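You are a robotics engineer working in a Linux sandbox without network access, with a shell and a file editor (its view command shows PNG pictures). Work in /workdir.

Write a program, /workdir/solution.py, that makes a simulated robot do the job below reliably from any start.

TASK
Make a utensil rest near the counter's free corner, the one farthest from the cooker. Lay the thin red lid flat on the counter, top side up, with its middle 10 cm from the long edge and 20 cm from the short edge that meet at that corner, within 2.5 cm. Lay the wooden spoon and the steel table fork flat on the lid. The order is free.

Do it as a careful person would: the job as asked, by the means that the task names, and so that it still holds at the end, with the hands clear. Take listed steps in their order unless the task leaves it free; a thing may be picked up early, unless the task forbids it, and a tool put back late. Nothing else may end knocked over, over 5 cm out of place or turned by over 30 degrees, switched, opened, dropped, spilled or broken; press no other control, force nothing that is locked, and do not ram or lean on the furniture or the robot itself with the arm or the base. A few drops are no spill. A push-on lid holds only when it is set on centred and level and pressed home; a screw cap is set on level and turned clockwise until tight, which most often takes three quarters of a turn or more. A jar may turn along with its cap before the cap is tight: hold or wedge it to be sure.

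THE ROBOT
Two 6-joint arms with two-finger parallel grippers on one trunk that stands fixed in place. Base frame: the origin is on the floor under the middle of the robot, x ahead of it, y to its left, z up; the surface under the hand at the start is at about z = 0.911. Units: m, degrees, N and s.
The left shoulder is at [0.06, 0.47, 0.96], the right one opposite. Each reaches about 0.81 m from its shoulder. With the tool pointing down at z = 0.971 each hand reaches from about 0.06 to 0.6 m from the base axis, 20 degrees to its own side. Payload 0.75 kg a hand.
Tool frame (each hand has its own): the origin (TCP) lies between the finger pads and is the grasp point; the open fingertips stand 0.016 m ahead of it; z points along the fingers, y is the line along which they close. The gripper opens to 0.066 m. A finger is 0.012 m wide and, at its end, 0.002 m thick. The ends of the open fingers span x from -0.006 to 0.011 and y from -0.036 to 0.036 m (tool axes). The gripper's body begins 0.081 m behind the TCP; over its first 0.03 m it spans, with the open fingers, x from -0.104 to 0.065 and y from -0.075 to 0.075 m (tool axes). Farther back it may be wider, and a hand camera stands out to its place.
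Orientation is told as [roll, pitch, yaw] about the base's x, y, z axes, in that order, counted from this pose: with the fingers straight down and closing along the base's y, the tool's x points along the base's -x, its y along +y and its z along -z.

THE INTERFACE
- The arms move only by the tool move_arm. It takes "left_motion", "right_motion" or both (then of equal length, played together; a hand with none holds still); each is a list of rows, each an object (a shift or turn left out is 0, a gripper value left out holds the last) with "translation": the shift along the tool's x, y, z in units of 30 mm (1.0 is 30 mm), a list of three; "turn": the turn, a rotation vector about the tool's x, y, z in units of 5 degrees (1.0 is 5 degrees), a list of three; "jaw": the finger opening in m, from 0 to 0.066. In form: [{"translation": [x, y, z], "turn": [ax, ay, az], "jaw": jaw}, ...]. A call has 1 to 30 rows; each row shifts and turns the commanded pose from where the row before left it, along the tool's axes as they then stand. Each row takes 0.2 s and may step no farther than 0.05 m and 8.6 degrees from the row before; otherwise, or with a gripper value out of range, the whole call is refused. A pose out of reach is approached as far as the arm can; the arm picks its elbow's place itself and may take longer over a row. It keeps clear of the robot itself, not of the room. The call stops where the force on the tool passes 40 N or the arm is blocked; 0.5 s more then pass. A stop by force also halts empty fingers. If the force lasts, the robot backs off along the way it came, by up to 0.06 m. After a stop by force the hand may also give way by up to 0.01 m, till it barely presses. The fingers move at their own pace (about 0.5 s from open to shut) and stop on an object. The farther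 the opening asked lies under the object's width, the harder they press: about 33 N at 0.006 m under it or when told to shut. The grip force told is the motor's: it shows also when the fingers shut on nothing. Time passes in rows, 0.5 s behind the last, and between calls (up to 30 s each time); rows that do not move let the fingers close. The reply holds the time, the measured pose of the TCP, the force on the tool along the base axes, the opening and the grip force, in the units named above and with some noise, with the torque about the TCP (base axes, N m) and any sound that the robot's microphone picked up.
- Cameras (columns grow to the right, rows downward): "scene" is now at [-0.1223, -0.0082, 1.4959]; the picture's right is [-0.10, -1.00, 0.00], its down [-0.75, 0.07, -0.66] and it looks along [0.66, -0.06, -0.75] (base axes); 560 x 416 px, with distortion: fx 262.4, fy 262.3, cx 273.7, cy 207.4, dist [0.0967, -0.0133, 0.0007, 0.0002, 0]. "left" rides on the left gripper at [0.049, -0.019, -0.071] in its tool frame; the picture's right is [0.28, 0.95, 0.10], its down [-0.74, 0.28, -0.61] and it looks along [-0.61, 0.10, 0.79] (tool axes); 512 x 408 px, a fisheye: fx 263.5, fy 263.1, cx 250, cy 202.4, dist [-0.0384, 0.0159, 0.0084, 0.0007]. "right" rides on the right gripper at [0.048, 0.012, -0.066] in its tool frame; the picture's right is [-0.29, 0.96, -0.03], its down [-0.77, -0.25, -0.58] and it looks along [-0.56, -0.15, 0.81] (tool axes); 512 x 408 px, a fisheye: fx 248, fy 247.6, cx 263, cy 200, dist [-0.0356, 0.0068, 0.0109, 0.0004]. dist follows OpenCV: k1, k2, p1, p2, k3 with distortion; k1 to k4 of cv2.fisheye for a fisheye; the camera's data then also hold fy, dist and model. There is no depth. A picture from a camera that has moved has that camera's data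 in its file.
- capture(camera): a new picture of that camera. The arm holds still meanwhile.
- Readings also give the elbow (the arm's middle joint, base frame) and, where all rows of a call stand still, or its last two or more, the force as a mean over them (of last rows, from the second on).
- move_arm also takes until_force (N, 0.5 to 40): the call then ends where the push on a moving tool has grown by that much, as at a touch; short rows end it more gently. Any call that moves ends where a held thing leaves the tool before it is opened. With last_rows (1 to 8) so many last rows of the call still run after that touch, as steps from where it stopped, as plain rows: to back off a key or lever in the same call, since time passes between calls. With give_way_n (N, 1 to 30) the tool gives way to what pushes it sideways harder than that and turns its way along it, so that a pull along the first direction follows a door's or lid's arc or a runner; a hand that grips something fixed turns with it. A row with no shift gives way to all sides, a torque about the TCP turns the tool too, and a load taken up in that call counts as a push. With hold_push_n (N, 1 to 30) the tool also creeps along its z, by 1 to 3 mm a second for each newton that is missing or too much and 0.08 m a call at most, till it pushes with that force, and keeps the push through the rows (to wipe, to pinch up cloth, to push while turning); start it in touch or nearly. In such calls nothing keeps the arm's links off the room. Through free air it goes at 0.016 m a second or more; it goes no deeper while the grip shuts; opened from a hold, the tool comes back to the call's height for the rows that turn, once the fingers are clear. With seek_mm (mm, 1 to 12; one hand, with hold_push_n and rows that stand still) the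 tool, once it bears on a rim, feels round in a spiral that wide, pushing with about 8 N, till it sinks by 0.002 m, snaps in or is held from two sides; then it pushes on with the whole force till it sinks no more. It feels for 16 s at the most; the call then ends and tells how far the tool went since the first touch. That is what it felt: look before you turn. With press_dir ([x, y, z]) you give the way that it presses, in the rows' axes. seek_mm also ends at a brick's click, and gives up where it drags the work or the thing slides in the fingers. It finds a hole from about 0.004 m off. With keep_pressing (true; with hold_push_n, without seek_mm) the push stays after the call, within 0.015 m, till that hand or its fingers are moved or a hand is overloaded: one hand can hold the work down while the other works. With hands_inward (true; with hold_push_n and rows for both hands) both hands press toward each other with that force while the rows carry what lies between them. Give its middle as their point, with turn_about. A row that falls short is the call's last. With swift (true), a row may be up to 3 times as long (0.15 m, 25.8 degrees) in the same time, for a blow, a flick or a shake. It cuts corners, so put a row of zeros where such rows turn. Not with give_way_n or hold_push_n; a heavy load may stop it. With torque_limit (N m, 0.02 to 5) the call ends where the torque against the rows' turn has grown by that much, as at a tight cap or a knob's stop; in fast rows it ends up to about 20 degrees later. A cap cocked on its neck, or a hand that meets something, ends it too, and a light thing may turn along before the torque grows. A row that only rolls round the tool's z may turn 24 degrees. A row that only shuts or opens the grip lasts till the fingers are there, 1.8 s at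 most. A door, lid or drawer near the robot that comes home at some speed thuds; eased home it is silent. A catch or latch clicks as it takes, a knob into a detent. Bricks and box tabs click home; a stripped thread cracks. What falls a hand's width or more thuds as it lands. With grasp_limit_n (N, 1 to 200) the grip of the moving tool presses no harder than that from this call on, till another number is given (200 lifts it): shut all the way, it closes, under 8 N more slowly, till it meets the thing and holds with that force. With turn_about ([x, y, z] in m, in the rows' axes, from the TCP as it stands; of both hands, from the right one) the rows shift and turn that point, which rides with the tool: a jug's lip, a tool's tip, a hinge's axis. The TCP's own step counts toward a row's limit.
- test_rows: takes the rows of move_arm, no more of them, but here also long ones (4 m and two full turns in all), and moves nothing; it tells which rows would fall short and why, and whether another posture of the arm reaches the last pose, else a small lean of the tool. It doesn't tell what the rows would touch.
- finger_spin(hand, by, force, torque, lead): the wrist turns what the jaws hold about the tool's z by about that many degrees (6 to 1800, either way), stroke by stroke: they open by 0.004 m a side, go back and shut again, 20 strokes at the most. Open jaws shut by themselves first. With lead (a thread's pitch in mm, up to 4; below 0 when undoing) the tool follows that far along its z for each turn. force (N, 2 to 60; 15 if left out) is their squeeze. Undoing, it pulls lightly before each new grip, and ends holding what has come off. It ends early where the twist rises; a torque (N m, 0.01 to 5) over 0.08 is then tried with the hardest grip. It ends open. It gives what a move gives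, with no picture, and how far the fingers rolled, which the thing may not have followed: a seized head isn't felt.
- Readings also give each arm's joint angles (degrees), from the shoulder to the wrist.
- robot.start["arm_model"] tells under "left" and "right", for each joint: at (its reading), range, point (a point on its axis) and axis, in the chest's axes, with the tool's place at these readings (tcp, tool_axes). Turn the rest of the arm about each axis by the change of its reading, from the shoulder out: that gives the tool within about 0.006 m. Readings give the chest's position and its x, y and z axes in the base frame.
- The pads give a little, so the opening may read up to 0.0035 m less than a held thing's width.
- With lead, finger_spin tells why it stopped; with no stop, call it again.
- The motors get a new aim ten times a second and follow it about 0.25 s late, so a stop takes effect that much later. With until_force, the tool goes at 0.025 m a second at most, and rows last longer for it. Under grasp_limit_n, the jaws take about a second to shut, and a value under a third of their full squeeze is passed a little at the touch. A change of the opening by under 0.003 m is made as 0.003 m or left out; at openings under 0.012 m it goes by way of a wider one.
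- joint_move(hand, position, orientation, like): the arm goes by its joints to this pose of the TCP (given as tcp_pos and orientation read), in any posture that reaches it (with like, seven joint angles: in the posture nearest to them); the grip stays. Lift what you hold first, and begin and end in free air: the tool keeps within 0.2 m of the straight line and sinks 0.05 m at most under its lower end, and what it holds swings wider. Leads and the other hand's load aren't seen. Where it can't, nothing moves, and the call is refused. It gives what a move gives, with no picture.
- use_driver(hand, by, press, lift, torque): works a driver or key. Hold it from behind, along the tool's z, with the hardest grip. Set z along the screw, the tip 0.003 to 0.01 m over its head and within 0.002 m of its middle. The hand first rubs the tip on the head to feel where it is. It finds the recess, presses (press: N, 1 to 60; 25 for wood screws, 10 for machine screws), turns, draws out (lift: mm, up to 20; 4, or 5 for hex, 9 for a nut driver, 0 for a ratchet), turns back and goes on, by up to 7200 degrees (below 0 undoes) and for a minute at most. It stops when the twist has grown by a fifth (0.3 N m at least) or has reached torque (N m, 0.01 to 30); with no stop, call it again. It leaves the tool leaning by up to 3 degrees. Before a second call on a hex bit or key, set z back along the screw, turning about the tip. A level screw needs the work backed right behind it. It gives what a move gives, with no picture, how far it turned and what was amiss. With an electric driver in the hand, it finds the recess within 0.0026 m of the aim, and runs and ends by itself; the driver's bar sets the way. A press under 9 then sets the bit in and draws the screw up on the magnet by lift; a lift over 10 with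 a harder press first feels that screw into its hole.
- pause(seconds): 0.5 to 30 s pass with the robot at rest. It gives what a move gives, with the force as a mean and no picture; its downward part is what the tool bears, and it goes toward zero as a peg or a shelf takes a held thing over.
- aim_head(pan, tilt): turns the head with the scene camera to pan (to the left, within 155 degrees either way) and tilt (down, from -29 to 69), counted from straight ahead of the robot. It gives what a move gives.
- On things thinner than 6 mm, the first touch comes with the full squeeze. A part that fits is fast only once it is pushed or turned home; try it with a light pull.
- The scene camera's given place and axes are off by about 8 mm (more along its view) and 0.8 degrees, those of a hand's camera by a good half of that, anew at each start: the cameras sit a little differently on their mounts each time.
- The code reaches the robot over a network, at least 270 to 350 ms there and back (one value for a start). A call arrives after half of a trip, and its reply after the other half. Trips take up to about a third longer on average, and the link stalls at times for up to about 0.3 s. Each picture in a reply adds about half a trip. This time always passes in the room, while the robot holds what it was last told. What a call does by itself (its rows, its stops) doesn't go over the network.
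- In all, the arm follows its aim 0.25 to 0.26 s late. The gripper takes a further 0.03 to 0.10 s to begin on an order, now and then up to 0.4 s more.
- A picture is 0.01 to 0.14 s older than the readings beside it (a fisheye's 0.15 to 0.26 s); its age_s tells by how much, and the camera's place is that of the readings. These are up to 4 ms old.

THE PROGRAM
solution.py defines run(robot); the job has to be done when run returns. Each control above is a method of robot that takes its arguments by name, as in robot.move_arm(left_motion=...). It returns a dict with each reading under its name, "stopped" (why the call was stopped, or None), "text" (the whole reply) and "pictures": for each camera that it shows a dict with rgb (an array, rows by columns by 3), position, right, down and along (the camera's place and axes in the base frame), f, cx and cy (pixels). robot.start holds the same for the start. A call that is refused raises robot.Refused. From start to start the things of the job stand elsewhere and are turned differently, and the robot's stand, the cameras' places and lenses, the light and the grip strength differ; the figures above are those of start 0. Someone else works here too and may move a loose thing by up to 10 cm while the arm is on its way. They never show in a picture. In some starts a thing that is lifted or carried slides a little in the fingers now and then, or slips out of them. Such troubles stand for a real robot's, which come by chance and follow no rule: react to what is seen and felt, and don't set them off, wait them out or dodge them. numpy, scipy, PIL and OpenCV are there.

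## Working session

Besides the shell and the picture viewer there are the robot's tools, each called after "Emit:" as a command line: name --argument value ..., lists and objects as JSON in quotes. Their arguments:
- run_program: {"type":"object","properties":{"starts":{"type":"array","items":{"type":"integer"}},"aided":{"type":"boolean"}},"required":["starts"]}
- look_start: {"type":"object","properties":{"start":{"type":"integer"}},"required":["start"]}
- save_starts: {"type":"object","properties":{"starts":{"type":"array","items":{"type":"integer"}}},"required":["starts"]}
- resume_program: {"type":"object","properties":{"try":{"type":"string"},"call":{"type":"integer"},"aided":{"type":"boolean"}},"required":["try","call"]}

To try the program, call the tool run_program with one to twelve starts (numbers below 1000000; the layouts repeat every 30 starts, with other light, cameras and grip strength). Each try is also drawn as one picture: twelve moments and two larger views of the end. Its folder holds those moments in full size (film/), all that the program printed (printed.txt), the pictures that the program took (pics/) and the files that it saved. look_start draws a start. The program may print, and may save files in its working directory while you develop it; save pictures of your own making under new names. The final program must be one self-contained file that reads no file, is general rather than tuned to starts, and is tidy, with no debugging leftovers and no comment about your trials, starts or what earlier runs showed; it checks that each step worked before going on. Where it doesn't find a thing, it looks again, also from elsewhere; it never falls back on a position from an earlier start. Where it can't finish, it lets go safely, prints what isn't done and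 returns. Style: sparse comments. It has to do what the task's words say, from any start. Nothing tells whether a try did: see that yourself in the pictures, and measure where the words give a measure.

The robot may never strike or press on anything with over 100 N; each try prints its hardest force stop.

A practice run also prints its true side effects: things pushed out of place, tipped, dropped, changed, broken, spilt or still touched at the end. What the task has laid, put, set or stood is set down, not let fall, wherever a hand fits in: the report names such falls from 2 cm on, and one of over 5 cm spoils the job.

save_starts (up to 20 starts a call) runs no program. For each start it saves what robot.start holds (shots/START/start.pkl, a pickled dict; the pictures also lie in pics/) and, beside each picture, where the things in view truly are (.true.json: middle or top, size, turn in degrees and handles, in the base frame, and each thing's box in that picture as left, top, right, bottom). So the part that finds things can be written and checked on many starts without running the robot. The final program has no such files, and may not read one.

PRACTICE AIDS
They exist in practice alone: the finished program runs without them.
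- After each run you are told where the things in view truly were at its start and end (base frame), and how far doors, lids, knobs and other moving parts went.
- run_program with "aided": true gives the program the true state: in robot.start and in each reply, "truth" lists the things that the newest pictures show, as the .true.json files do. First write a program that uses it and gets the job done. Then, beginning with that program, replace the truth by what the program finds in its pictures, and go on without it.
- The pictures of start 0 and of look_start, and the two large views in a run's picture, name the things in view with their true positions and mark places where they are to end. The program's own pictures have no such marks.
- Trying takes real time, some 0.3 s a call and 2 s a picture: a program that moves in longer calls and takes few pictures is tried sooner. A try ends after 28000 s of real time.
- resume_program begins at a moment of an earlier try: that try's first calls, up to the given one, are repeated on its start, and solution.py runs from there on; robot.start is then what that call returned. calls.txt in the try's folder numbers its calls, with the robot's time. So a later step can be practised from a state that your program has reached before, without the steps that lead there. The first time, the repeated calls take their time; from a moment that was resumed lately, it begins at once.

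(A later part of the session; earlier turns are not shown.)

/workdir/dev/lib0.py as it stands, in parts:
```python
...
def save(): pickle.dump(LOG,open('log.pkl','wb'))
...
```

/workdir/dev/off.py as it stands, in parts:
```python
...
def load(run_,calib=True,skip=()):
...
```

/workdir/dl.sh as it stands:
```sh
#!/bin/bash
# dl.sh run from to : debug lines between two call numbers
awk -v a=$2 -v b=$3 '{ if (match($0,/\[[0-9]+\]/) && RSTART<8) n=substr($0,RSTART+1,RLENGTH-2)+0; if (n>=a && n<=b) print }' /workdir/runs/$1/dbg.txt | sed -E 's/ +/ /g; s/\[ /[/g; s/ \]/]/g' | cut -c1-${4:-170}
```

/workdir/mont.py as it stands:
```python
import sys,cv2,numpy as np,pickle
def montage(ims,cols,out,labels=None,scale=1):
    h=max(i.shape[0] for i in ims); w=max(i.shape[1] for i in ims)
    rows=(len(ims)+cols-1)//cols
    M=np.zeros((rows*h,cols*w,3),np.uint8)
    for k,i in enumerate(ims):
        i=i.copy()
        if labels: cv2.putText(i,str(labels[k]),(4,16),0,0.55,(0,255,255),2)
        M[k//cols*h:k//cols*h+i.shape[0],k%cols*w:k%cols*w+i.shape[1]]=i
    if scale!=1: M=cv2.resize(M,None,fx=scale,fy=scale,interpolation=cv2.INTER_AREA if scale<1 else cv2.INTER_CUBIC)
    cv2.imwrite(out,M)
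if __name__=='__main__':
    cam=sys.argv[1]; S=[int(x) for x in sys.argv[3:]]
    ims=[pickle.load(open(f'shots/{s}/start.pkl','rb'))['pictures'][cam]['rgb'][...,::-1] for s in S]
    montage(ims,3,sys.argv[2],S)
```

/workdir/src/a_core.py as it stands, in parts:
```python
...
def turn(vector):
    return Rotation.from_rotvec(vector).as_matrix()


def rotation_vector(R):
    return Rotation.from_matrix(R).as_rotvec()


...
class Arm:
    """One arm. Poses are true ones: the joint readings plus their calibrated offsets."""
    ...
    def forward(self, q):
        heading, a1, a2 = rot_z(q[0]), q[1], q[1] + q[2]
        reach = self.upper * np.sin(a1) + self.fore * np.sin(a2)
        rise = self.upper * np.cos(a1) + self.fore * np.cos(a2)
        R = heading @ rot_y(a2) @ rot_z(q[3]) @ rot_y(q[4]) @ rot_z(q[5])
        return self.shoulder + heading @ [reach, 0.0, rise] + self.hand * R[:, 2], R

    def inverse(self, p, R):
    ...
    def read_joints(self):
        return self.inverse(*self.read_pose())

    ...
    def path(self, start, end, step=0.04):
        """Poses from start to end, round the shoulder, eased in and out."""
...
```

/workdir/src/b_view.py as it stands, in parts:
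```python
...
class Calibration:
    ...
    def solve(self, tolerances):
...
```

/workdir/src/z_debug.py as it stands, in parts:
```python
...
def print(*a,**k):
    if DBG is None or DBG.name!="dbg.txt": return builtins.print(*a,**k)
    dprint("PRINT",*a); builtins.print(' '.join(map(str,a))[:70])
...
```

```bash
cd /workdir && ./dl.sh 017_start88 10 60 200 | head -120
```

```text
[10] trace t=29 left [0.4634 0.2293 1.0518] err [-0.8 -1. 1.8] [-0. -0.1 -0.2] F [-19.7, 11.9, -11.1] gap 0.0661 slack 27
[12] trace t=33 left [0.4646 0.2291 1.0523] err [0.4 -1.2 2.3] [0. -0.1 -0.3] F [0.5, -0.1, 3.4] gap 0.0661 slack 26
[14] trace t=38 left [0.5323 0.1895 1.0526] err [-0.7 0. 2.6] [0.1 -0.3 -0.2] F [-4.4, 2.8, 1.6] gap 0.0661 slack 30
 cal left [-0. -0. -0.3 3.2 0.2 0.2] [-1.2 -0.9 -3.3] [-0.4 0.2 0.] z 0.9091 pairs 3 n 177 med 0.27 in 0.98
[16] trace t=42 left [0.4979 0.0579 1.0603] err [-2.7 1.7 2.] [-0.1 0.1 -0.4] F [-16.4, 16.0, -7.4] gap 0.0661 slack 22
 [17] find fork half 0.16 (0.577,0.023,-159° l0.0 s0.68) seen 1.00 size 1.08 next [0.17, 0.08] err [-13. -8.] 1° tilt 0 z [0.905, 0.927]
 [17] find fork half 0.16 (0.567,0.025,-159° l0.025 s0.69) seen 1.00 size 0.96 next [0.22, 0.09] err [-3. -12.] 1° tilt 0 z [0.905, 0.927]
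[17] == advance lid
 plan lid [] cost 2.81 right ([-0.001, 0.044], [0.1, 0.0, -0.99]) -> (0.400,0.007,91° l0.0 s0.00) 0.4s
[17] == locate right lid
[18] trace t=46 left [0.351 0.1962 1.1218] err [-0.5 0. 1.8] [-0.3 -0.4 -0.4] F [13.6, -13.7, 6.7] gap 0.0661 slack 20
[19] trace t=52 left [0.0502 0.8495 1.1398] err [1.3 -0.4 -0.2] [-0.1 0.2 -0.1] F [0.3, 19.6, 9.9] gap 0.0661 slack 17
[20] trace t=58 right [0.36 -0.2741 1.1226] err [-2.4 0.5 2.6] [0. -0.2 -0.2] F [13.0, 7.0, 7.4] gap 0.0661 slack 22
[20] == calibrate right 
[21] trace t=61 right [0.5057 -0.3244 1.0511] err [-1.1 -0.2 1.1] [0.1 -0.3 0.3] F [-17.4, -5.1, -6.6] gap 0.0661 slack 27
[23] trace t=66 right [0.5082 -0.3236 1.0507] err [1.4 0.6 0.7] [0.2 -0.2 0.] F [-7.7, -1.6, -3.0] gap 0.0661 slack 27
[25] trace t=71 right [0.5825 -0.2997 1.0528] err [-0.4 -0.3 2.8] [0.1 -0.3 -0.] F [-9.0, -2.2, 0.1] gap 0.0661 slack 29
 cal left [-0. 0.1 -0.5 3.1 0.3 0.1] [-0.7 -1.1 -2.] [-0.4 0.2 0.] cal right [0. -0.1 -0.1 -3.4 1.1 -3.5] [0. 1.2 -3.] [-0.5 -0.3 -0.1] z 0.906 pairs 9 n 428 med 0.31 in 0.98
[27] trace t=76 right [0.4535 -0.2173 1.0844] err [0. 0. 4.8] [0.5 -0.9 0.1] F [21.8, 12.8, 8.3] gap 0.0661 slack 22
 [28] track spoon half 0.035 (0.697,0.098,-43° l0.0 s0.31) seen 0.36 size 1.00 next [] err [16. -10.] -2° tilt 0 z [0.905, 0.921]
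 [28] track fork half 0.035 (0.574,0.002,-160° l0.0 s0.39) seen 0.72 size 1.08 next [] err [-2. 11.] -0° tilt 0 z [0.905, 0.927]
 [28] find lid half 0.14 (0.462,-0.212,84° l0.0 s0.92) seen 1.00 size 1.02 next [0.2, 0.2] err [9. 3.] -1° tilt 0 z [0.915, 0.932]
 plan lid [] cost 2.81 right ([-0.001, 0.044], [0.1, -0.0, -0.99]) -> (0.400,0.007,91° l0.0 s0.00) 0.3s
[28] == pick right lid 
[29] trace t=82 right [0.4171 -0.2091 0.9864] err [-0.9 -1.1 2.1] [0.1 -0.1 0.2] F [16.2, 9.2, 2.7] gap 0.0661 slack 39
 [30] track lid half 0.02 (0.462,-0.213,84° l0.0 s0.64) seen 0.67 size 1.02 next [] err [10. 3.] -1° tilt 0 z [0.915, 0.932]
[31] trace t=84 right [0.4172 -0.2091 0.9645] err [-0.6 -0.1 0.2] [-0.2 0.1 0.1] F [3.4, 2.8, 6.6] gap 0.0499 slack 39
[32] trace t=85 right [0.4165 -0.2093 0.9495] err [-1.3 -0.4 2.3] [0. -0. 0.2] F [2.8, 2.3, 6.1] gap 0.0499 slack 40
[33] press t=88 right [0.4173 -0.2089 0.9444] err [-0.6 0. -2.8] [0.3 -0.3 0.2] F [-0.4, 0.4, 9.0] gap 0.0499 slack 40
[34] press t=90 right [0.4173 -0.2087 0.9446] err [0. 0.2 0.2] [-0. 0. 0.1] F [0.5, 0.7, 7.1] gap 0.0107 slack 40
[35] trace t=92 right [0.4161 -0.2088 0.9697] err [-1.1 -0. 7.] [0.1 0.1 0.1] F [-1.0, -0.2, -9.2] gap 0.0107 slack 40
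 cal left [-0. 0.2 -0.5 3.1 0.2 0.1] [-0.7 -1.1 -1.8] [-0.4 0.2 0.] cal right [0. -0. 0.1 -3.3 0.9 -3.5] [-0.1 0.9 -3.3] [-0.6 -0.3 -0.1] z 0.9047 pairs 12 n 519 med 0.33 in 0.97
[35] == place right lid 
[36] anchor t=94 right [0.4179 -0.2075 0.97] err [0.6 1.2 7.4] [0.4 -0.4 0.] F [5.2, 4.4, 0.3] gap 0.0107 slack 40
[37] STOPPED stopped in row 6 (right hand): the held thing left the tool; the commanded pose is now the measured one
[37] trace t=96 right [0.4088 -0.1467 0.9725] err [0. 0. 0.] [0. 0. 0.] F [3.2, 1.8, 2.4] gap 0.0 slack 35
 TROUBLE in place the right arm stopped: stopped in row 6 (right hand): the held thing left the tool; the commanded pose is now the measured one
[37] == let_go right
[38] grip t=98 right [0.4088 -0.1467 0.9725] err [0. 0. 0.] [0. 0. 0.] F [1.8, 3.0, 2.4] gap 0.0159 slack 35
[39] trace t=100 right [0.4074 -0.1521 1.0434] err [-1.1 -2.1 11.1] [0.9 -1.2 -0.1] F [-0.3, 0.1, -8.3] gap 0.0159 slack 34
 TROUBLE in advance the right arm stopped: stopped in row 6 (right hand): the held thing left the tool; the commanded pose is now the measured one
PRINT the right arm stopped: stopped in row 6 (right hand): the held thing left the tool; the commanded pose is now the measured one
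[39] == advance lid
 plan lid [] cost 3.02 left ([0.045, 0.044], [-0.67, 0.0, -0.74]) -> (0.424,0.227,91° l0.0 s0.00) GOAL 0.0s
[39] == inspect left
[40] anchor t=101 right [0.4073 -0.1521 1.0455] err [-1.2 -2.1 13.2] [1. -1.2 -0.1] F [-10.6, -7.6, -8.2] gap 0.0159 slack 34
[41] trace t=103 right [0.3553 -0.1995 1.1203] err [0.5 -0.1 0.3] [0.3 -0.1 -0.2] F [0.7, -0.6, -8.3] gap 0.0658 slack 21
[42] trace t=109 right [0.0482 -0.8477 1.139] err [-0.7 2.1 -1.] [-0.1 -0.1 0.] F [0.9, -12.9, 3.9] gap 0.0658 slack 18
[43] trace t=114 left [0.3786 0.3036 1.1225] err [1.1 3.2 2.5] [-1. 0.1 0.] F [17.8, -8.3, 12.0] gap 0.0661 slack 22
[44] trace t=116 left [0.3844 0.2995 1.1263] err [-0.4 2.4 1.1] [-0.9 0.1 -0.3] F [-14.5, 6.8, -14.0] gap 0.0661 slack 21
 corner (0.349,0.442,-89° l0.0 s0.65)
 done [] lid at [0.5929 0.0893]
 plan lid [] cost 3.05 left ([0.045, 0.044], [-0.67, 0.0, -0.74]) -> (0.454,0.245,91° l0.0 s0.00) GOAL 0.0s
[45] == locate left lid
[46] trace t=123 left [0.4001 -0.0573 1.0511] err [0.1 3.2 6.1] [-0.7 0.4 0.1] F [-13.6, 21.4, -6.7] gap 0.0661 slack 31
 [47] track fork half 0.035 (0.577,0.025,-158° l0.0 s0.28) seen 0.22 size 1.08 next [] err [-13. -9.] 2° tilt 0 z [0.905, 0.927]
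 [47] find lid half 0.14 (0.489,-0.169,83° l0.0 s0.67) seen 1.00 size 1.03 next [0.2, 0.2] err [-7. 11.] 1° tilt 0 z [0.915, 0.932]
 plan lid [] cost inf None None -> (0.454,0.245,-109° l0.0 s0.00) 0.0s
 plan lid ['ignoring'] cost inf None None -> (0.454,0.245,-109° l0.0 s0.00) 0.0s
 TROUBLE in advance no way was found to move the lid
PRINT no way was found to move the lid
[47] == advance lid
 plan lid [] cost inf None None -> (0.454,0.245,-109° l0.0 s0.00) 0.3s
 plan lid ['ignoring'] cost 2.89 right ([-0.001, 0.044], [0.1, 0.0, -0.99]) -> (0.430,-0.016,91° l0.0 s0.00) 0.3s
 plan fork ['keep_free'] cost 9.56 left ([0.005, -0.002], [-0.59, 0.29, -0.76]) -> (0.597,0.308,151° l0.0 s0.00) 0.4s
[47] == locate left fork
[49] trace t=134 left [0.5063 0.0742 1.064] err [0.4 2.9 8.] [-1.1 -0.2 -0.1] F [-9.2, 7.7, -8.4] gap 0.0661 slack 25
 [50] track lid half 0.035 (0.488,-0.168,83° l0.0 s0.45) seen 0.65 size 1.03 next [] err [-8. 10.] 1° tilt 0 z [0.915, 0.932]
 [50] track spoon half 0.035 (0.699,0.129,-40° l0.0 s0.46) seen 0.69 size 1.00 next [] err [-3. 14.] 1° tilt 0 z [0.905, 0.921]
 [50] find fork half 0.14 (0.577,0.022,-159° l0.0 s0.67) seen 1.00 size 1.08 next [0.16, 0.09] err [-12. -7.] 1° tilt 0 z [0.905, 0.927]
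 [50] find fork half 0.14 (0.568,0.026,-159° l0.025 s0.68) seen 1.00 size 0.96 next [0.21, 0.09] err [-4. -13.] 1° tilt 0 z [0.905, 0.927]
 plan lid [] cost inf None None -> (0.454,0.245,-109° l0.0 s0.00) 0.3s
 plan lid ['ignoring'] cost 2.89 right ([-0.001, 0.044], [0.1, 0.0, -0.99]) -> (0.430,-0.016,91° l0.0 s0.00) 0.3s
 plan fork ['keep_free'] cost 9.68 left ([0.005, -0.002], [-0.59, 0.29, -0.76]) -> (0.597,0.308,151° l0.0 s0.00) 0.4s
[50] == pick left fork 
[51] trace t=140 left [0.5717 0.0245 0.971] err [0.2 1.6 2.9] [-0.8 0.5 0.1] F [10.5, -11.2, 6.7] gap 0.0661 slack 0
 [52] track fork half 0.02 (0.583,0.026,-159° l0.0 s0.58) seen 0.83 size 1.08 next [] err [-19. -8.] 1° tilt 0 z [0.905, 0.927]
[53] trace t=142 left [0.5765 0.0263 0.9444] err [-1.3 0.2 -3.8] [-0.3 0.9 -0.1] F [11.2, -14.8, 5.1] gap 0.0299 slack 3
[54] STOPPED stopped in row 4 (left hand): the force on the tool passed its limit at 40 N (the readings are from after the stop); the commanded pose is now the measured one
[54] trace t=144 left [0.5767 0.0271 0.9363] err [0. 0. 0.] [0. 0. 0.] F [-13.7, 14.2, -3.1] gap 0.0299 slack 5
 TROUBLE in pick the left arm stopped: stopped in row 4 (left hand): the force on the tool passed its limit at 40 N (the readings are from after the stop); the commanded pose is now the measured one
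 cal left [-0. 0.1 -0.7 3.1 0.4 0.1] [-0.8 -1. -2.2] [-0.4 0.2 0.] cal right [0. -0.2 0.1 -3.3 1. -3.6] [-0.3 0.8 -3.6] [-0.6 -0.3 -0.1] z 0.9066 pairs 17 n 874 med 0.3 in 0.98
[54] == let_go left
[55] grip t=146 left [0.5769 0.0272 0.9364] err [0.2 0.1 0.1] [0.1 -0.1 0.1] F [1.8, -3.0, 1.6] gap 0.0461 slack 5
[56] trace t=147 left [0.5586 0.0295 1.0078] err [1.1 0.6 18.6] [-1.5 -1.4 -0.1] F [4.9, -5.6, -6.0] gap 0.0461 slack 5
 TROUBLE in advance the left arm stopped: stopped in row 4 (left hand): the force on the tool passed its limit at 40 N (the readings are from after the stop); the commanded pose is now the measured on
PRINT the left arm stopped: stopped in row 4 (left hand): the force on the tool passed its limit at 40 N (the readings are from after the stop); the commanded pose is now the measured one
[56] == advance lid
 plan lid [] cost inf None None -> (0.454,0.245,-109° l0.0 s0.00) 0.3s
 plan lid ['ignoring'] cost 2.89 right ([-0.001, 0.044], [0.1, 0.0, -0.99]) -> (0.430,-0.016,91° l0.0 s0.00) 0.3s
 plan fork ['keep_free'] cost 10.03 left ([0.005, -0.002], [-0.59, 0.29, -0.76]) -> (0.597,0.308,151° l0.0 s0.00) 0.4s
[56] == locate left fork
[57] anchor t=149 left [0.5566 0.0303 1.0103] err [-0.8 1.5 21.] [-1.6 -1. 0.2] F [-15.9, 18.6, -7.1] gap 0.0461 slack 5
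[58] STOPPED stopped in row 4 (left hand): the force on the tool passed its limit at 40 N (the readings are from after the stop); the commanded pose is now the measured one
[58] trace t=151 left [0.5531 0.034 0.9993] err [0. 0. 0.] [0. 0. 0.] F [-22.0, 26.4, -8.0] gap 0.0661 slack 9
 TROUBLE in locate the left arm stopped: stopped in row 4 (left hand): the force on the tool passed its limit at 40 N (the readings are from after the stop); the commanded pose is now the measured one
 TROUBLE in advance the left arm stopped: stopped in row 4 (left hand): the force on the tool passed its limit at 40 N (the readings are from after the stop); the commanded pose is now the measured on
PRINT the left arm stopped: stopped in row 4 (left hand): the force on the tool passed its limit at 40 N (the readings are from after the stop); the commanded pose is now the measured one
[58] == advance lid
 plan lid [] cost inf None None -> (0.454,0.245,-109° l0.0 s0.00) 0.3s
 plan lid ['ignoring'] cost 2.89 right ([-0.001, 0.044], [0.1, 0.0, -0.99]) -> (0.430,-0.016,91° l0.0 s0.00) 0.3s
 plan fork ['keep_free'] cost 10.03 left ([0.005, -0.002], [-0.59, 0.29, -0.76]) -> (0.597,0.308,151° l0.0 s0.00) 0.4s
[58] == locate left fork
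[59] STOPPED stopped (left hand): the force on the tool passed its limit at 40 N (the readings are from after the stop); the commanded pose is now the measured one
[59] anchor t=153 left [0.5524 0.035 0.9966] err [0. 0. 0.] [0. 0. 0.] F [-6.6, 8.0, -2.4] gap 0.0661 slack 9
 TROUBLE in locate the left arm stopped: stopped (left hand): the force on the tool passed its limit at 40 N (the readings are from after the stop); the commanded pose is now the measured one
 TROUBLE in advance the left arm stopped: stopped (left hand): the force on the tool passed its limit at 40 N (the readings are from after the stop); the commanded pose is now the measured one
PRINT the left arm stopped: stopped (left hand): the force on the tool passed its limit at 40 N (the readings are from after the stop); the commanded pose is now the measured one
[59] == advance lid
 plan lid [] cost inf None None -> (0.454,0.245,-109° l0.0 s0.00) 0.3s
 plan lid ['ignoring'] cost 2.89 right ([-0.001, 0.044], [0.1, 0.0, -0.99]) -> (0.430,-0.016,91° l0.0 s0.00) 0.3s
 plan fork ['keep_free'] cost 10.03 left ([0.005, -0.002], [-0.59, 0.29, -0.76]) -> (0.597,0.308,151° l0.0 s0.00) 0.5s
[59] == locate left fork
[60] STOPPED stopped (left hand): the force on the tool passed its limit at 40 N (the readings are from after the stop); the commanded pose is now the measured one
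[60] anchor t=156 left [0.5519 0.036 0.9948] err [0. 0. 0.] [0. 0. 0.] F [-1.7, 1.6, -0.1] gap 0.0661 slack 8
 TROUBLE in locate the left arm stopped: stopped (left hand): the force on the tool passed its limit at 40 N (the readings are from after the stop); the commanded pose is now the measured one
 TROUBLE in advance the left arm stopped: stopped (left hand): the force on the tool passed its limit at 40 N (the readings are from after the stop); the commanded pose is now the measured one
PRINT the left arm stopped: stopped (left hand): the force on the tool passed its limit at 40 N (the readings are from after the stop); the commanded pose is now the measured one
[60] == advance lid
 plan lid [] cost inf None None -> (0.454,0.245,-109° l0.0 s0.00) 0.4s
```

```bash
cd /workdir && cat > dev/f1.py <<'EOF'
exec(open('/workdir/dev/off.py').read())
def jac(a,q):
    p,R=a.forward(q); J=np.zeros((6,6))
    for i in range(6):
        p1,R1=a.forward(q+1e-5*np.eye(6)[i]); J[:3,i]=(p1-p)/1e-5; J[3:,i]=rotation_vector(R1@R.T)/1e-5
    return J
rows=[]
for d in sorted(glob.glob('/workdir/runs/01[3457]_*')):
    L=pickle.load(open(d+'/log.pkl','rb'))
    class R_: start=L[0][2]
    for s in('left','right'):
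        a=Arm(R_,s); T=[]; prev=a.read_joints()
        for i,(n,k,r) in enumerate(L):
            if n=='move_arm' and s+'_motion' in k:
                a.reply=r; q=a.read_joints(); w=np.r_[r[s+'_force'],r[s+'_torque']]
                if 'hold_push_n' not in k and r[s+'_finger_gap']>0.025:
                    t=jac(a,q).T@w; T.append(np.r_[np.degrees(q),t,np.linalg.norm(w[:3]),np.degrees(q-prev)]); rows.append(np.r_[T[-1],int(d.split('start')[1])])
                prev=q
        if len(T)>8:
            T=np.array(T); print(os.path.basename(d),s,len(T),'min',np.round(T[:,6:12].min(0),1),'max',np.round(T[:,6:12].max(0),1),'F',T[:,12].max().round(),'at elbow',T[T[:,12].argmax(),2].round())
print(a.upper,a.fore,a.hand)
np.save('/workdir/dev/fr.npy',np.array(rows))
EOF
python3 dev/f1.py | tail -40
```

```text
013_start75 left 11 min [-0.7 -1.6 -6.9 -0.4 -5.5 -0.1] max [1.  3.4 5.9 0.2 4.9 0. ] F 28.0 at elbow 50.0
013_start75 right 12 min [-0.5 -1.2 -5.9 -0.1 -4.7 -0.1] max [0.7 3.8 7.6 0.4 6.1 0.1] F 31.0 at elbow 33.0
013_start76 left 10 min [-0.4 -1.4 -5.1 -0.3 -3.7 -0.1] max [0.4 4.2 8.  0.2 5.7 0.1] F 30.0 at elbow 39.0
013_start76 right 12 min [-0.5 -1.1 -4.6 -0.3 -3.8 -0. ] max [0.2 3.  7.3 0.3 5.  0.1] F 26.0 at elbow 50.0
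013_start77 left 11 min [-0.8 -1.8 -7.2 -0.3 -5.4 -0.1] max [0.7 4.9 7.9 0.4 6.7 0.1] F 35.0 at elbow 23.0
013_start77 right 11 min [-0.4 -0.9 -5.9 -0.2 -4.7 -0.1] max [0.3 3.9 6.3 0.1 4.7 0.1] F 25.0 at elbow 53.0
013_start79 right 12 min [-0.6 -2.1 -4.2 -0.3 -3.1 -0. ] max [0.9 2.7 5.2 0.4 4.  0.1] F 19.0 at elbow 49.0
013_start80 left 11 min [-0.2 -2.  -4.3 -0.2 -3.1 -0.1] max [0.6 2.  5.9 0.1 4.1 0.1] F 24.0 at elbow 49.0
013_start80 right 12 min [-0.5 -0.9 -5.8 -0.3 -4.8 -0.1] max [0.7 2.4 6.4 0.2 5.3 0. ] F 25.0 at elbow 40.0
013_start81 left 12 min [-0.3 -1.6 -5.3 -0.3 -3.7 -0.1] max [0.5 3.6 6.7 0.2 5.5 0. ] F 31.0 at elbow 26.0
013_start81 right 11 min [-0.6 -1.3 -6.4 -0.4 -5.  -0.1] max [0.3 4.7 8.1 0.2 6.7 0.1] F 36.0 at elbow 26.0
013_start84 left 12 min [-0.6 -0.7 -5.9 -0.3 -4.1 -0.1] max [0.1 3.9 7.3 0.3 6.2 0.1] F 29.0 at elbow 37.0
013_start85 left 13 min [-0.5 -0.7 -5.2 -0.5 -4.6 -0. ] max [0.5 2.9 6.3 0.2 5.1 0.1] F 24.0 at elbow 37.0
013_start87 left 11 min [-0.5 -1.  -5.8 -0.2 -4.4 -0.1] max [0.4 3.5 6.5 0.3 5.1 0.1] F 29.0 at elbow 29.0
013_start87 right 10 min [-0.4 -1.5 -5.4 -0.2 -3.6 -0.1] max [0.4 3.3 6.6 0.3 5.  0.1] F 32.0 at elbow 28.0
013_start88 left 12 min [-0.4 -2.7 -8.  -0.4 -6.3 -0.1] max [0.6 5.1 8.5 0.3 7.  0.1] F 36.0 at elbow 26.0
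013_start88 right 11 min [-0.5 -1.1 -5.6 -0.3 -3.8 -0.1] max [0.5 3.  5.9 0.3 4.7 0. ] F 23.0 at elbow 54.0
014_start0 left 25 min [-0.5 -3.8 -5.9 -0.4 -5.  -0.1] max [0.6 5.  8.  0.2 6.3 0.1] F 36.0 at elbow 22.0
014_start0 right 31 min [-3.2 -3.4 -7.5 -0.5 -6.3 -0. ] max [2.8 6.  7.8 0.6 6.7 0.1] F 37.0 at elbow 30.0
014_start14 left 34 min [-0.6 -3.2 -7.1 -0.2 -5.9 -0.1] max [0.9 4.2 7.1 0.2 5.9 0.1] F 32.0 at elbow 37.0
014_start73 left 49 min [-1.2 -3.1 -6.6 -0.2 -6.  -0.1] max [1.3 4.3 6.5 0.3 5.5 0.1] F 32.0 at elbow 30.0
015_start61 left 18 min [-0.9 -4.1 -4.9 -0.2 -4.5 -0.1] max [1.2 3.8 6.9 0.7 5.8 0.1] F 31.0 at elbow 23.0
015_start64 left 16 min [-1.8 -2.9 -4.7 -0.2 -3.9 -0. ] max [0.6 3.  6.3 0.3 4.6 0.1] F 24.0 at elbow 41.0
015_start64 right 15 min [-0.9 -2.5 -7.  -0.2 -6.2 -0.1] max [0.6 3.9 5.4 0.6 4.9 0.1] F 34.0 at elbow 34.0
015_start68 left 29 min [-1.  -8.7 -8.3 -0.4 -5.2 -0.1] max [0.6 4.2 6.7 0.2 5.4 0.1] F 30.0 at elbow 27.0
015_start68 right 22 min [-0.8 -3.2 -5.7 -0.2 -4.4 -0.1] max [0.6 4.6 7.3 0.6 6.2 0.1] F 29.0 at elbow 35.0
015_start87 left 19 min [-0.7 -2.6 -6.8 -0.3 -5.7 -0.1] max [0.4 3.7 6.3 0.3 5.6 0.1] F 31.0 at elbow 34.0
015_start87 right 9 min [-0.2 -0.9 -5.2 -0.2 -4.  -0.1] max [0.5 4.7 7.8 0.3 5.9 0.1] F 31.0 at elbow 31.0
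017_start61 left 37 min [-5.1 -4.7 -7.4 -0.3 -6.9 -0.1] max [4.1 4.  7.  0.6 5.9 0.1] F 39.0 at elbow 22.0
017_start64 left 29 min [-2.6 -3.1 -6.5 -0.6 -6.5 -0.1] max [1.  4.5 6.6 0.4 5.6 0.1] F 36.0 at elbow 25.0
017_start64 right 60 min [-1.1 -4.1 -7.2 -0.2 -6.3 -0.1] max [1.9 5.6 7.6 0.2 6.  0.1] F 40.0 at elbow 24.0
017_start68 left 29 min [-0.4 -5.5 -6.5 -0.9 -5.9 -0.1] max [1.  3.5 6.4 0.5 5.3 0.1] F 35.0 at elbow 29.0
017_start68 right 22 min [-0.8 -2.1 -6.3 -0.4 -5.2 -0. ] max [1.5 4.7 7.7 0.6 6.3 0.1] F 31.0 at elbow 32.0
017_start69 left 74 min [-4.1 -4.9 -8.  -1.6 -7.1 -0.1] max [3.8 5.7 8.  1.  6.6 0.1] F 40.0 at elbow 23.0
017_start69 right 15 min [-0.6 -4.3 -5.8 -0.2 -4.3 -0.1] max [0.8 4.3 7.8 0.2 6.1 0.1] F 34.0 at elbow 30.0
017_start87 left 33 min [-0.6 -2.9 -7.3 -0.3 -6.8 -0.1] max [0.7 3.6 6.8 0.4 5.6 0.1] F 38.0 at elbow 23.0
017_start87 right 9 min [-0.7 -0.9 -5.4 -0.4 -4.  -0.1] max [0.4 3.8 7.5 0.3 6.5 0.1] F 32.0 at elbow 28.0
017_start88 left 27 min [-2.3 -4.  -7.6 -0.5 -6.2 -0.1] max [3.6 4.9 7.3 0.5 6.7 0.1] F 38.0 at elbow 23.0
017_start88 right 12 min [-1.1 -2.5 -5.9 -0.2 -5.3 -0.1] max [0.5 3.  5.  0.3 3.6 0.1] F 27.0 at elbow 42.0
0.30580624584857646 0.3000189827327598 0.19973667665203604
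```

```bash
cd /workdir && cat > dev/f2.py <<'EOF'
import pickle,glob,os,numpy as np
for d in sorted(glob.glob('/workdir/runs/01[3457]_*')):
    L=pickle.load(open(d+'/log.pkl','rb')); last=L[0][2]
    for i,(n,k,r) in enumerate(L):
        if 'left_tcp_pos' not in r: continue
        for s in('left','right'):
            if s+'_motion' in k or k.get('hand')==s:
                q0=np.array(last[s+'_joint angles']); q=np.array(r[s+'_joint angles'])
                st=r.get('stopped') and 'force' in r['stopped']
                if st or (min(q0[3],q[3])<40 and abs(q[3]-q0[3])>1.5):
                    print(os.path.basename(d)[:11],i,n[:5],s[0],'press' if 'hold_push_n' in k else '',len(k.get(s+'_motion',[])),'sh',q0[1],q[1],'el',q0[3],q[3],'F',np.linalg.norm(r[s+'_force']).round(),'STOP' if st else '')
        last=r
EOF
python3 dev/f2.py | head -120
```

```text
013_start73 4 move_ r  5 sh 42.6 14.1 el 17.5 65.1 F 23.0 
013_start73 18 move_ l  6 sh 24.5 33.4 el 57.1 36.4 F 28.0 
013_start73 20 move_ l  8 sh 33.4 22.3 el 36.4 58.6 F 23.0 
013_start74 17 move_ l  9 sh 25.6 32.7 el 58.3 37.5 F 30.0 
013_start74 19 move_ l  7 sh 32.7 30.4 el 37.5 45.6 F 32.0 
013_start77 3 move_ r  4 sh 33.3 14.6 el 36.7 64.3 F 25.0 
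013_start77 17 move_ l  4 sh 25.5 37.2 el 57.5 34.6 F 35.0 
013_start77 19 move_ l  14 sh 37.2 26.8 el 34.6 60.0 F 30.0 
013_start81 17 move_ l  30 sh 25.0 39.1 el 58.0 37.3 F 9.0 
013_start81 20 move_ l  24 sh 39.1 23.1 el 37.3 44.0 F 15.0 
013_start81 33 move_ r  23 sh 8.6 33.8 el 75.5 37.2 F 36.0 
013_start81 35 move_ r  6 sh 33.8 15.3 el 37.2 64.3 F 25.0 
013_start84 22 move_ l  12 sh 28.9 26.2 el 47.7 39.9 F 13.0 
013_start84 24 move_ l  7 sh 26.2 -17.3 el 39.9 93.9 F 16.0 
013_start87 16 move_ l  9 sh 25.4 31.9 el 57.6 39.9 F 29.0 
013_start87 18 move_ l  12 sh 31.9 22.8 el 39.9 65.1 F 25.0 
013_start87 31 move_ r  24 sh 26.3 31.8 el 59.4 38.9 F 32.0 
013_start87 33 move_ r  4 sh 31.8 14.9 el 38.9 65.6 F 23.0 
013_start88 18 move_ l  6 sh 25.2 39.5 el 58.6 37.1 F 36.0 
013_start88 20 move_ l  12 sh 39.5 31.8 el 37.1 52.1 F 33.0 
014_start0 29 move_ r  15 sh 17.9 43.8 el 59.8 39.0 F 30.0 
014_start0 31 move_ r  4 sh 43.8 44.0 el 39.0 44.3 F 36.0 
014_start0 39 move_ r  24 sh 42.0 48.5 el 46.6 35.4 F 21.0 
014_start0 44 move_ r  5 sh 48.6 48.0 el 38.2 40.3 F 38.0 
014_start0 46 move_ r  5 sh 47.8 44.6 el 40.9 37.7 F 10.0 
014_start0 49 move_ r  8 sh 35.1 10.4 el 37.4 65.5 F 22.0 
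014_start0 59 move_ l  5 sh 37.8 40.9 el 50.2 32.9 F 36.0 
014_start0 60 move_ l  14 sh 40.9 38.8 el 32.9 36.7 F 36.0 STOP
014_start0 61 move_ l  13 sh 38.8 21.6 el 36.7 58.0 F 21.0 
014_start0 103 move_ r  17 sh 41.7 44.1 el 51.0 38.6 F 12.0 
014_start0 105 move_ r  5 sh 44.1 44.2 el 38.6 44.0 F 36.0 
014_start0 112 move_ r  5 sh 44.0 42.6 el 45.4 39.0 F 11.0 
014_start0 115 move_ r  8 sh 34.8 10.3 el 37.8 66.1 F 23.0 
014_start14 18 move_ l  18 sh -3.8 32.3 el 80.0 37.0 F 31.0 
014_start14 20 move_ l  13 sh 32.3 41.0 el 37.0 40.3 F 20.0 
014_start14 45 move_ l  15 sh 22.8 44.6 el 58.9 38.9 F 31.0 
014_start14 47 move_ l  4 sh 44.6 44.6 el 38.9 42.3 F 6.0 
014_start14 68 move_ l  15 sh 26.5 45.7 el 48.7 35.5 F 21.0 
014_start14 70 move_ l  4 sh 45.7 45.6 el 35.5 40.7 F 18.0 
014_start14 75 move_ l  5 sh 44.1 44.3 el 47.2 38.9 F 25.0 
014_start14 76 move_ l  2 sh 44.3 44.3 el 38.9 41.5 F 6.0 
014_start73 3 move_ r  5 sh 42.6 9.6 el 17.6 65.9 F 22.0 
014_start73 14 move_ l  8 sh 24.5 33.1 el 56.9 36.5 F 29.0 
014_start73 16 move_ l  10 sh 33.1 19.4 el 36.5 60.2 F 24.0 
014_start73 20 move_ l  27 sh 0.2 33.9 el 75.2 37.7 F 28.0 
014_start73 22 move_ l  30 sh 33.9 37.8 el 37.7 44.7 F 5.0 
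014_start73 26 move_ l  5 sh 39.5 40.4 el 45.1 31.7 F 29.0 
014_start73 27 move_ l  30 sh 40.4 33.8 el 31.7 40.4 F 13.0 
014_start73 34 move_ l  5 sh 39.2 40.6 el 45.2 30.9 F 29.0 
014_start73 35 move_ l  30 sh 40.6 33.3 el 30.9 41.1 F 32.0 
014_start73 82 move_ l  14 sh 28.2 43.3 el 44.7 39.5 F 22.0 
014_start73 84 move_ l  4 sh 43.3 46.5 el 39.5 37.2 F 27.0 
014_start73 88 move_ l  4 sh 47.4 47.3 el 37.8 41.2 F 10.0 
014_start73 91 move_ l  5 sh 46.2 47.8 el 43.2 32.0 F 29.0 
014_start73 92 move_ l  2 sh 47.8 48.7 el 32.0 37.8 F 32.0 
014_start73 95 move_ l  14 sh 46.8 6.7 el 38.4 94.5 F 17.0 
015_start61 14 move_ l  11 sh 26.4 34.9 el 57.5 38.0 F 31.0 
015_start61 16 move_ l  17 sh 34.9 -7.6 el 38.0 84.9 F 15.0 
015_start61 20 move_ l  15 sh 28.1 54.1 el 63.7 25.7 F 31.0 
015_start61 22 move_ l  4 sh 54.1 54.6 el 25.7 28.6 F 9.0 
015_start61 23 move_ l  2 sh 54.6 54.6 el 28.6 31.8 F 19.0 
015_start61 26 move_ l  4 sh 54.6 54.1 el 31.2 34.6 F 31.0 
015_start61 27 move_ l press 10 sh 54.1 52.5 el 34.6 39.2 F 24.0 
015_start61 29 move_ l  5 sh 52.0 52.0 el 40.7 36.2 F 11.0 
015_start61 30 move_ l  23 sh 52.0 4.4 el 36.2 115.9 F 15.0 
015_start68 47 move_ r  5 sh 42.9 42.4 el 47.1 39.8 F 10.0 
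015_start68 48 move_ r  15 sh 42.4 29.6 el 39.8 44.8 F 20.0 
015_start68 58 move_ l  16 sh 34.6 47.3 el 45.9 38.8 F 27.0 
015_start68 61 move_ l  5 sh 47.6 45.3 el 38.4 33.6 F 7.0 
015_start68 62 move_ l  11 sh 45.3 22.0 el 33.6 47.4 F 26.0 
015_start68 66 move_ l  16 sh 33.8 45.1 el 47.0 39.7 F 29.0 
015_start68 68 move_ l  4 sh 45.1 45.4 el 39.7 43.1 F 7.0 
015_start68 85 move_ l  5 sh 46.4 43.9 el 45.4 39.0 F 8.0 
015_start68 86 move_ l  10 sh 43.9 22.6 el 39.0 45.8 F 8.0 
015_start68 90 move_ l  15 sh 29.6 45.5 el 47.5 37.4 F 26.0 
015_start68 92 move_ l  4 sh 45.5 45.9 el 37.4 40.5 F 7.0 
015_start68 97 move_ l  5 sh 46.2 46.3 el 45.9 38.8 F 31.0 
015_start68 98 move_ l  2 sh 46.3 46.6 el 38.8 41.8 F 15.0 
015_start87 27 move_ l  18 sh 21.3 34.2 el 57.2 38.8 F 28.0 
015_start87 29 move_ l  26 sh 34.2 24.1 el 38.8 60.2 F 19.0 
015_start87 33 move_ l  14 sh -3.7 32.4 el 80.6 39.0 F 29.0 
015_start87 37 move_ l  4 sh 41.7 41.8 el 38.5 42.3 F 22.0 
017_start61 16 move_ l  11 sh 26.3 34.8 el 58.2 39.5 F 30.0 
017_start61 18 move_ l  17 sh 34.8 -6.8 el 39.5 84.8 F 15.0 
017_start61 22 move_ l  15 sh 28.4 53.3 el 64.1 29.0 F 28.0 
017_start61 24 move_ l  4 sh 53.3 53.7 el 29.0 32.4 F 9.0 
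017_start61 27 move_ l  4 sh 54.9 54.7 el 29.9 32.8 F 39.0 
017_start61 28 move_ l press 10 sh 54.7 52.3 el 32.8 39.8 F 27.0 
017_start61 29 move_ l press 4 sh 52.3 51.6 el 39.8 41.4 F 22.0 
017_start61 30 move_ l  7 sh 51.6 51.7 el 41.4 32.8 F 13.0 
017_start61 31 joint l  0 sh 51.7 51.5 el 32.8 38.2 F 38.0 
017_start61 32 move_ l  23 sh 51.5 30.7 el 38.2 70.9 F 7.0 
017_start61 38 move_ l  13 sh -8.4 35.4 el 86.1 38.9 F 31.0 
017_start61 42 move_ l  4 sh 47.4 47.4 el 37.6 42.2 F 30.0 
017_start61 46 move_ l  6 sh 46.8 46.8 el 46.6 38.9 F 10.0 
017_start61 47 joint l  0 sh 46.8 46.8 el 38.9 42.5 F 34.0 
017_start61 55 move_ l  17 sh -8.2 36.7 el 86.0 35.8 F 31.0 
017_start61 57 move_ l  15 sh 36.7 56.4 el 35.8 27.7 F 30.0 
017_start61 59 move_ l  4 sh 56.4 55.1 el 27.7 34.1 F 38.0 
017_start61 60 move_ l  4 sh 55.1 54.9 el 34.1 36.9 F 7.0 
017_start61 61 move_ l press 10 sh 54.9 54.0 el 36.9 39.7 F 25.0 
017_start61 63 move_ l  6 sh 53.9 54.0 el 39.8 32.3 F 10.0 
017_start61 64 joint l  0 sh 54.0 53.7 el 32.3 36.0 F 37.0 
017_start61 65 move_ l  15 sh 53.7 28.2 el 36.0 77.8 F 20.0 
017_start61 76 move_ l  8 sh 42.1 48.8 el 41.6 32.8 F 32.0 
017_start61 78 move_ l  4 sh 48.8 47.9 el 32.8 37.8 F 32.0 
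017_start61 79 move_ l  4 sh 47.9 47.8 el 37.8 41.3 F 33.0 
017_start61 82 move_ l  6 sh 46.0 46.1 el 46.0 35.6 F 26.0 
017_start61 83 joint l  0 sh 46.1 46.0 el 35.6 41.4 F 27.0 
017_start64 22 move_ l  30 sh 28.8 45.4 el 52.1 34.9 F 29.0 
017_start64 23 move_ l  8 sh 45.4 50.6 el 34.9 27.6 F 30.0 
017_start64 25 move_ l  4 sh 50.6 48.7 el 27.6 35.1 F 35.0 
017_start64 26 move_ l  4 sh 48.7 48.5 el 35.1 38.5 F 35.0 
017_start64 27 move_ l press 10 sh 48.5 46.4 el 38.5 44.8 F 17.0 
017_start64 29 move_ l  7 sh 46.2 46.0 el 45.4 35.4 F 29.0 
017_start64 30 joint l  0 sh 46.0 46.1 el 35.4 41.3 F 22.0 
017_start64 38 move_ l  19 sh 6.6 36.1 el 67.7 35.6 F 3.0 
017_start64 40 move_ l  17 sh 36.1 50.4 el 35.6 31.2 F 16.0 
017_start64 42 move_ l  4 sh 50.4 50.8 el 31.2 36.7 F 35.0 
017_start64 45 move_ l  4 sh 49.5 48.3 el 36.3 39.7 F 28.0 
```

```bash
cd /workdir && python3 dev/f2.py | grep STOP; cat > dev/f3.py <<'EOF'
exec(open('/workdir/dev/off.py').read())
from scipy.optimize import least_squares
def jac(a,q):
    p,R=a.forward(q); J=np.zeros((6,6))
    for i in range(6):
        p1,R1=a.forward(q+1e-5*np.eye(6)[i]); J[:3,i]=(p1-p)/1e-5; J[3:,i]=rotation_vector(R1@R.T)/1e-5
    return J
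D=[];keys=[]
for d in sorted(glob.glob('/workdir/runs/01[457]_*')):
    L=pickle.load(open(d+'/log.pkl','rb'))
    class R_: start=L[0][2]
    for s in('left','right'):
        a=Arm(R_,s); keys.append(os.path.basename(d)+s[0])
        for i,(n,k,r) in enumerate(L):
            if n=='move_arm' and s+'_motion' in k and 'hold_push_n' not in k and r[s+'_finger_gap']>0.025 and not r['stopped']:
                a.reply=r; q=a.read_joints(); w=np.r_[r[s+'_force'],r[s+'_torque']]
                p,R=a.forward(q); rows=[x for x in k[s+'_motion'] if 'translation' in x]
                if len(rows)<3: continue
                Q=[q]
                for x in rows[::-1][:4]:
                    R=R@turn(-np.radians(5)*np.array(x['turn'])); p=p-R@np.array(x['translation'])*0.03; Q.append(a.inverse(p,R))
                dq=np.degrees(q-Q[-1]); d1=np.degrees(q-Q[1])
                if abs(dq[[1,2,4]]).min()>1.5 and (np.sign(dq)==np.sign(d1))[[1,2,4]].all():
                    D.append((len(keys)-1,jac(a,q),np.clip(dq/0.5,-1,1),w,q))
pickle.dump((D,keys),open('/workdir/dev/fr.pkl','wb'))
print(len(D))
K=np.array([d[0] for d in D]); J=np.array([d[1] for d in D]); S=np.array([d[2] for d in D]); W=np.array([d[3] for d in D]); Q=np.array([d[4] for d in D])
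def model(x):
    ell,lam=np.exp(x[:2]); tau=S*x[2:8]; tau[:,1]+=S[:,1]*x[8]*np.sin(Q[:,1]); tau+=np.r_[0,x[9],x[10],0,x[11],0]
    Js=J*np.r_[1,1,1,ell,ell,ell][:,None]
    w=np.linalg.solve(Js@Js.transpose(0,2,1)+lam**2*np.eye(6),(Js@tau[...,None]))[...,0]
    return w[:,:3],w[:,3:]*ell
for x0 in ([-3,-4],[0,-4],[-1,-3]):
    r=least_squares(lambda x:(model(x)[0]-W[:,:3]).ravel(),np.r_[x0,-1,-1,-1,-.2,-.2,-.2,0,0,0,0],loss='soft_l1',f_scale=2)
    print(np.round(np.exp(r.x[:2]),4),np.round(r.x[2:],2),'rms',r.fun.std().round(2),'med',np.median(abs(r.fun)).round(2))
EOF
python3 dev/f3.py
```

```text
014_start0 60 move_ l  14 sh 40.9 38.8 el 32.9 36.7 F 36.0 STOP
017_start64 114 move_ r  14 sh 58.6 55.8 el 29.3 32.6 F 35.0 STOP
017_start64 125 move_ r  4 sh 55.6 54.2 el 27.8 34.5 F 12.0 STOP
017_start64 142 joint r  0 sh 58.1 54.6 el 20.0 34.1 F 8.0 STOP
017_start64 144 move_ r  4 sh 54.6 54.0 el 33.4 36.2 F 10.0 STOP
017_start64 153 move_ r  4 sh 56.1 54.6 el 26.5 33.6 F 6.0 STOP
017_start64 161 move_ r  4 sh 56.2 54.3 el 26.8 34.3 F 10.0 STOP
017_start64 169 move_ r  4 sh 55.1 54.9 el 28.5 33.0 F 14.0 STOP
017_start64 177 move_ r  4 sh 56.8 54.1 el 25.7 34.7 F 18.0 STOP
017_start64 187 move_ r  4 sh 55.0 54.8 el 28.9 31.3 F 26.0 STOP
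017_start64 189 move_ r  5 sh 54.7 52.3 el 31.8 33.3 F 8.0 STOP
017_start69 72 move_ l  4 sh 54.5 54.1 el 32.2 34.3 F 32.0 STOP
017_start69 81 move_ l  4 sh 55.1 54.8 el 31.3 34.3 F 24.0 STOP
017_start69 89 move_ l  4 sh 54.9 54.4 el 28.0 32.0 F 27.0 STOP
017_start69 113 move_ l  2 sh 54.2 54.1 el 32.4 33.2 F 29.0 STOP
017_start69 121 move_ l  4 sh 54.1 54.2 el 29.4 32.6 F 10.0 STOP
017_start88 54 move_ l  4 sh 55.3 55.1 el 32.3 34.0 F 20.0 STOP
017_start88 58 move_ l  13 sh 48.3 46.7 el 33.4 37.7 F 35.0 STOP
017_start88 59 joint l  0 sh 46.7 47.0 el 37.7 37.3 F 11.0 STOP
017_start88 60 joint l  0 sh 47.0 47.0 el 37.3 37.5 F 2.0 STOP
017_start88 66 move_ l  4 sh 55.2 55.4 el 28.1 30.6 F 15.0 STOP
017_start88 68 move_ l  5 sh 55.4 54.4 el 30.2 30.6 F 19.0 STOP
017_start88 70 move_ l  13 sh 54.3 53.1 el 29.9 33.8 F 38.0 STOP
017_start88 72 move_ l  20 sh 53.2 51.1 el 33.6 34.9 F 36.0 STOP
017_start88 73 joint l  0 sh 51.1 50.8 el 34.9 35.8 F 23.0 STOP
193
[0.3674 0.0405] [-0.25 -1.8  -1.97 -0.3  -0.29 -0.08 -1.81  0.53 -0.12 -0.36] rms 3.67 med 0.86
[0.3674 0.0405] [-0.25 -1.8  -1.97 -0.3  -0.29 -0.08 -1.81  0.53 -0.12 -0.36] rms 3.67 med 0.86
[0.3674 0.0405] [-0.25 -1.8  -1.97 -0.3  -0.29 -0.08 -1.81  0.53 -0.12 -0.36] rms 3.67 med 0.86
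```

```bash
cd /workdir && cat dev/t9.py; ls shots | tr '\n' ' '; python3 dev/t9.py | cut -c1-230
```

```text
exec(open('/workdir/dev/off.py').read())
# offline: plan the whole job from the truth and the scene picture
import sys as _s; DBG=_s.stdout
for n,arms,cal,V,T in dataset([int(a) for a in sys.argv[1:]]):
    class R_: start=arms[0].robot.start
    job=Job(R_); job.arms=arms; job.calibration=cal
    v=[v for v in V if v.cam=='scene'][1]; job.scene=Finder(v,cal.counter)
    job.rough_corner=job.scene.find_corner(Spot([0.33,0.2],-np.pi/2),(0.95,0.15),14)
    k,y,z=true_corner(T); job.corner=Spot(k,y)
    for s in THINGS: t=T[NAMES[s.name]]; job.spots[s]=Spot(t['centre'],np.radians(t['yaw']))
    job.map_clutter(); out=[]; t0=time.time()
    for shape in THINGS:
        for _ in range(5):
            try: m=job.next_move(shape,dict.fromkeys(THINGS,arms))
            except Trouble as e: out.append('!!'+str(e)); break
            g=GRASPS[m.shape]; zt=g.turns[m.grasp][:,2]
            out.append(f"{m.shape.name}:{m.arm.side[0]}{'' if job.at_goal(m.target) else '~'} {m.cost:.1f} [{g.points[m.grasp][0]*1000:.0f} {np.degrees(np.arccos(-zt[2])):.0f}°{'' if g.level[m.grasp] else 'R'}]")
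            job.spots[m.shape]=m.target
            if m.shape is shape and job.at_goal(m.target): job.done.add(shape); break
    print(n,n%30,' | '.join(out),f'{time.time()-t0:.0f}s',flush=True)
0 1 10 11 12 13 14 15 16 17 18 19 20 21 22 23 24 25 26 27 28 29 3 30 31 32 33 34 35 36 37 38 39 4 5 6 7 8 9 61 1 lid:r~ 3.9 [0 0°] | lid:l 1.3 [-24 30°] | fork:l 3.1 [5 42°] | spoon:l 0.2 [21 6°] 0s
62 2 lid:r 0.0 [0 0°] | fork:r 0.1 [1 6°] | spoon:r~ 4.9 [41 15°R] | spoon:r 0.0 [21 6°] 1s
63 3 lid:r 0.0 [0 0°] | fork:r 1.4 [-34 30°] | spoon:r 0.1 [21 6°] 0s
64 4 lid:r 1.4 [24 30°] | fork:l~ 6.0 [4 33°R] | fork:l 0.1 [0 0°] | spoon:r 2.0 [45 36°] 1s
66 6 lid:l 2.5 [-78 30°] | fork:l 1.8 [-35 36°] | spoon:l 1.1 [44 30°] 0s
67 7 lid:r 2.6 [45 36°] | fork:l 2.1 [-19 30°] | spoon:l 0.9 [43 24°] 0s
68 8 lid:r 0.6 [22 18°] | fork:l 1.8 [-35 36°] | spoon:l 8.3 [-125 36°] 1s
69 9 lid:r~ 2.9 [0 0°] | lid:l 0.2 [-2 12°] | fork:l~ 9.6 [-50 41°R] | fork:l 0.0 [-15 0°] | spoon:l 4.6 [-125 36°] 2s
70 10 lid:r 0.0 [1 6°] | fork:r 1.4 [4 30°] | spoon:r 0.1 [21 6°] 0s
71 11 lid:r 0.2 [2 12°] | fork:l 0.7 [3 24°] | spoon:r 0.4 [41 6°] 0s
72 12 lid:l 0.6 [-22 18°] | fork:l 0.1 [1 6°] | spoon:l 1.8 [-44 30°] 0s
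73 13 lid:l 0.4 [-22 12°] | fork:l 0.0 [-15 0°] | spoon:l 0.3 [18 12°] 0s
74 14 lid:l 0.0 [0 0°] | fork:l 0.4 [-17 12°] | spoon:l 0.0 [20 0°] 0s
75 15 lid:r~ 5.4 [0 0°] | lid:l 2.8 [-45 42°] | fork:l 0.6 [2 18°] | spoon:r~ 4.0 [-23 24°] | spoon:l 0.1 [41 6°] 1s
76 16 lid:r 1.7 [25 36°] | fork:l 0.5 [-17 18°] | spoon:r 2.6 [-45 36°] 0s
77 17 lid:l 0.0 [0 0°] | fork:l~ 6.5 [-49 33°R] | fork:l 0.0 [-15 0°] | spoon:l 0.5 [42 18°] 1s
79 19 lid:r 0.1 [0 0°] | fork:r 0.3 [-16 6°] | spoon:r 0.1 [20 0°] 0s
80 20 lid:l 1.4 [-24 30°] | fork:l~ 5.8 [-50 42°R] | fork:l 0.0 [-15 0°] | spoon:l 1.2 [43 24°] 1s
81 21 lid:r 0.1 [1 6°] | fork:l 0.9 [-33 24°] | !!no way was found to move the spoon 0s
84 24 lid:l 0.0 [0 0°] | fork:l 0.7 [-32 18°] | spoon:l 0.1 [20 0°] 0s
85 25 lid:l 0.0 [0 0°] | fork:l 1.6 [-49 30°] | spoon:l 1.8 [-4 30°] 0s
87 27 lid:l 0.0 [0 0°] | fork:l~ 8.0 [-16 22°R] | fork:l 0.0 [-15 0°] | spoon:l 0.3 [-1 6°] 1s
88 28 lid:r~ 5.7 [0 0°] | lid:l 3.1 [-45 42°] | fork:r~ 5.1 [5 42°] | fork:l 0.1 [-16 6°] | spoon:l 2.1 [-64 30°] 1s
```

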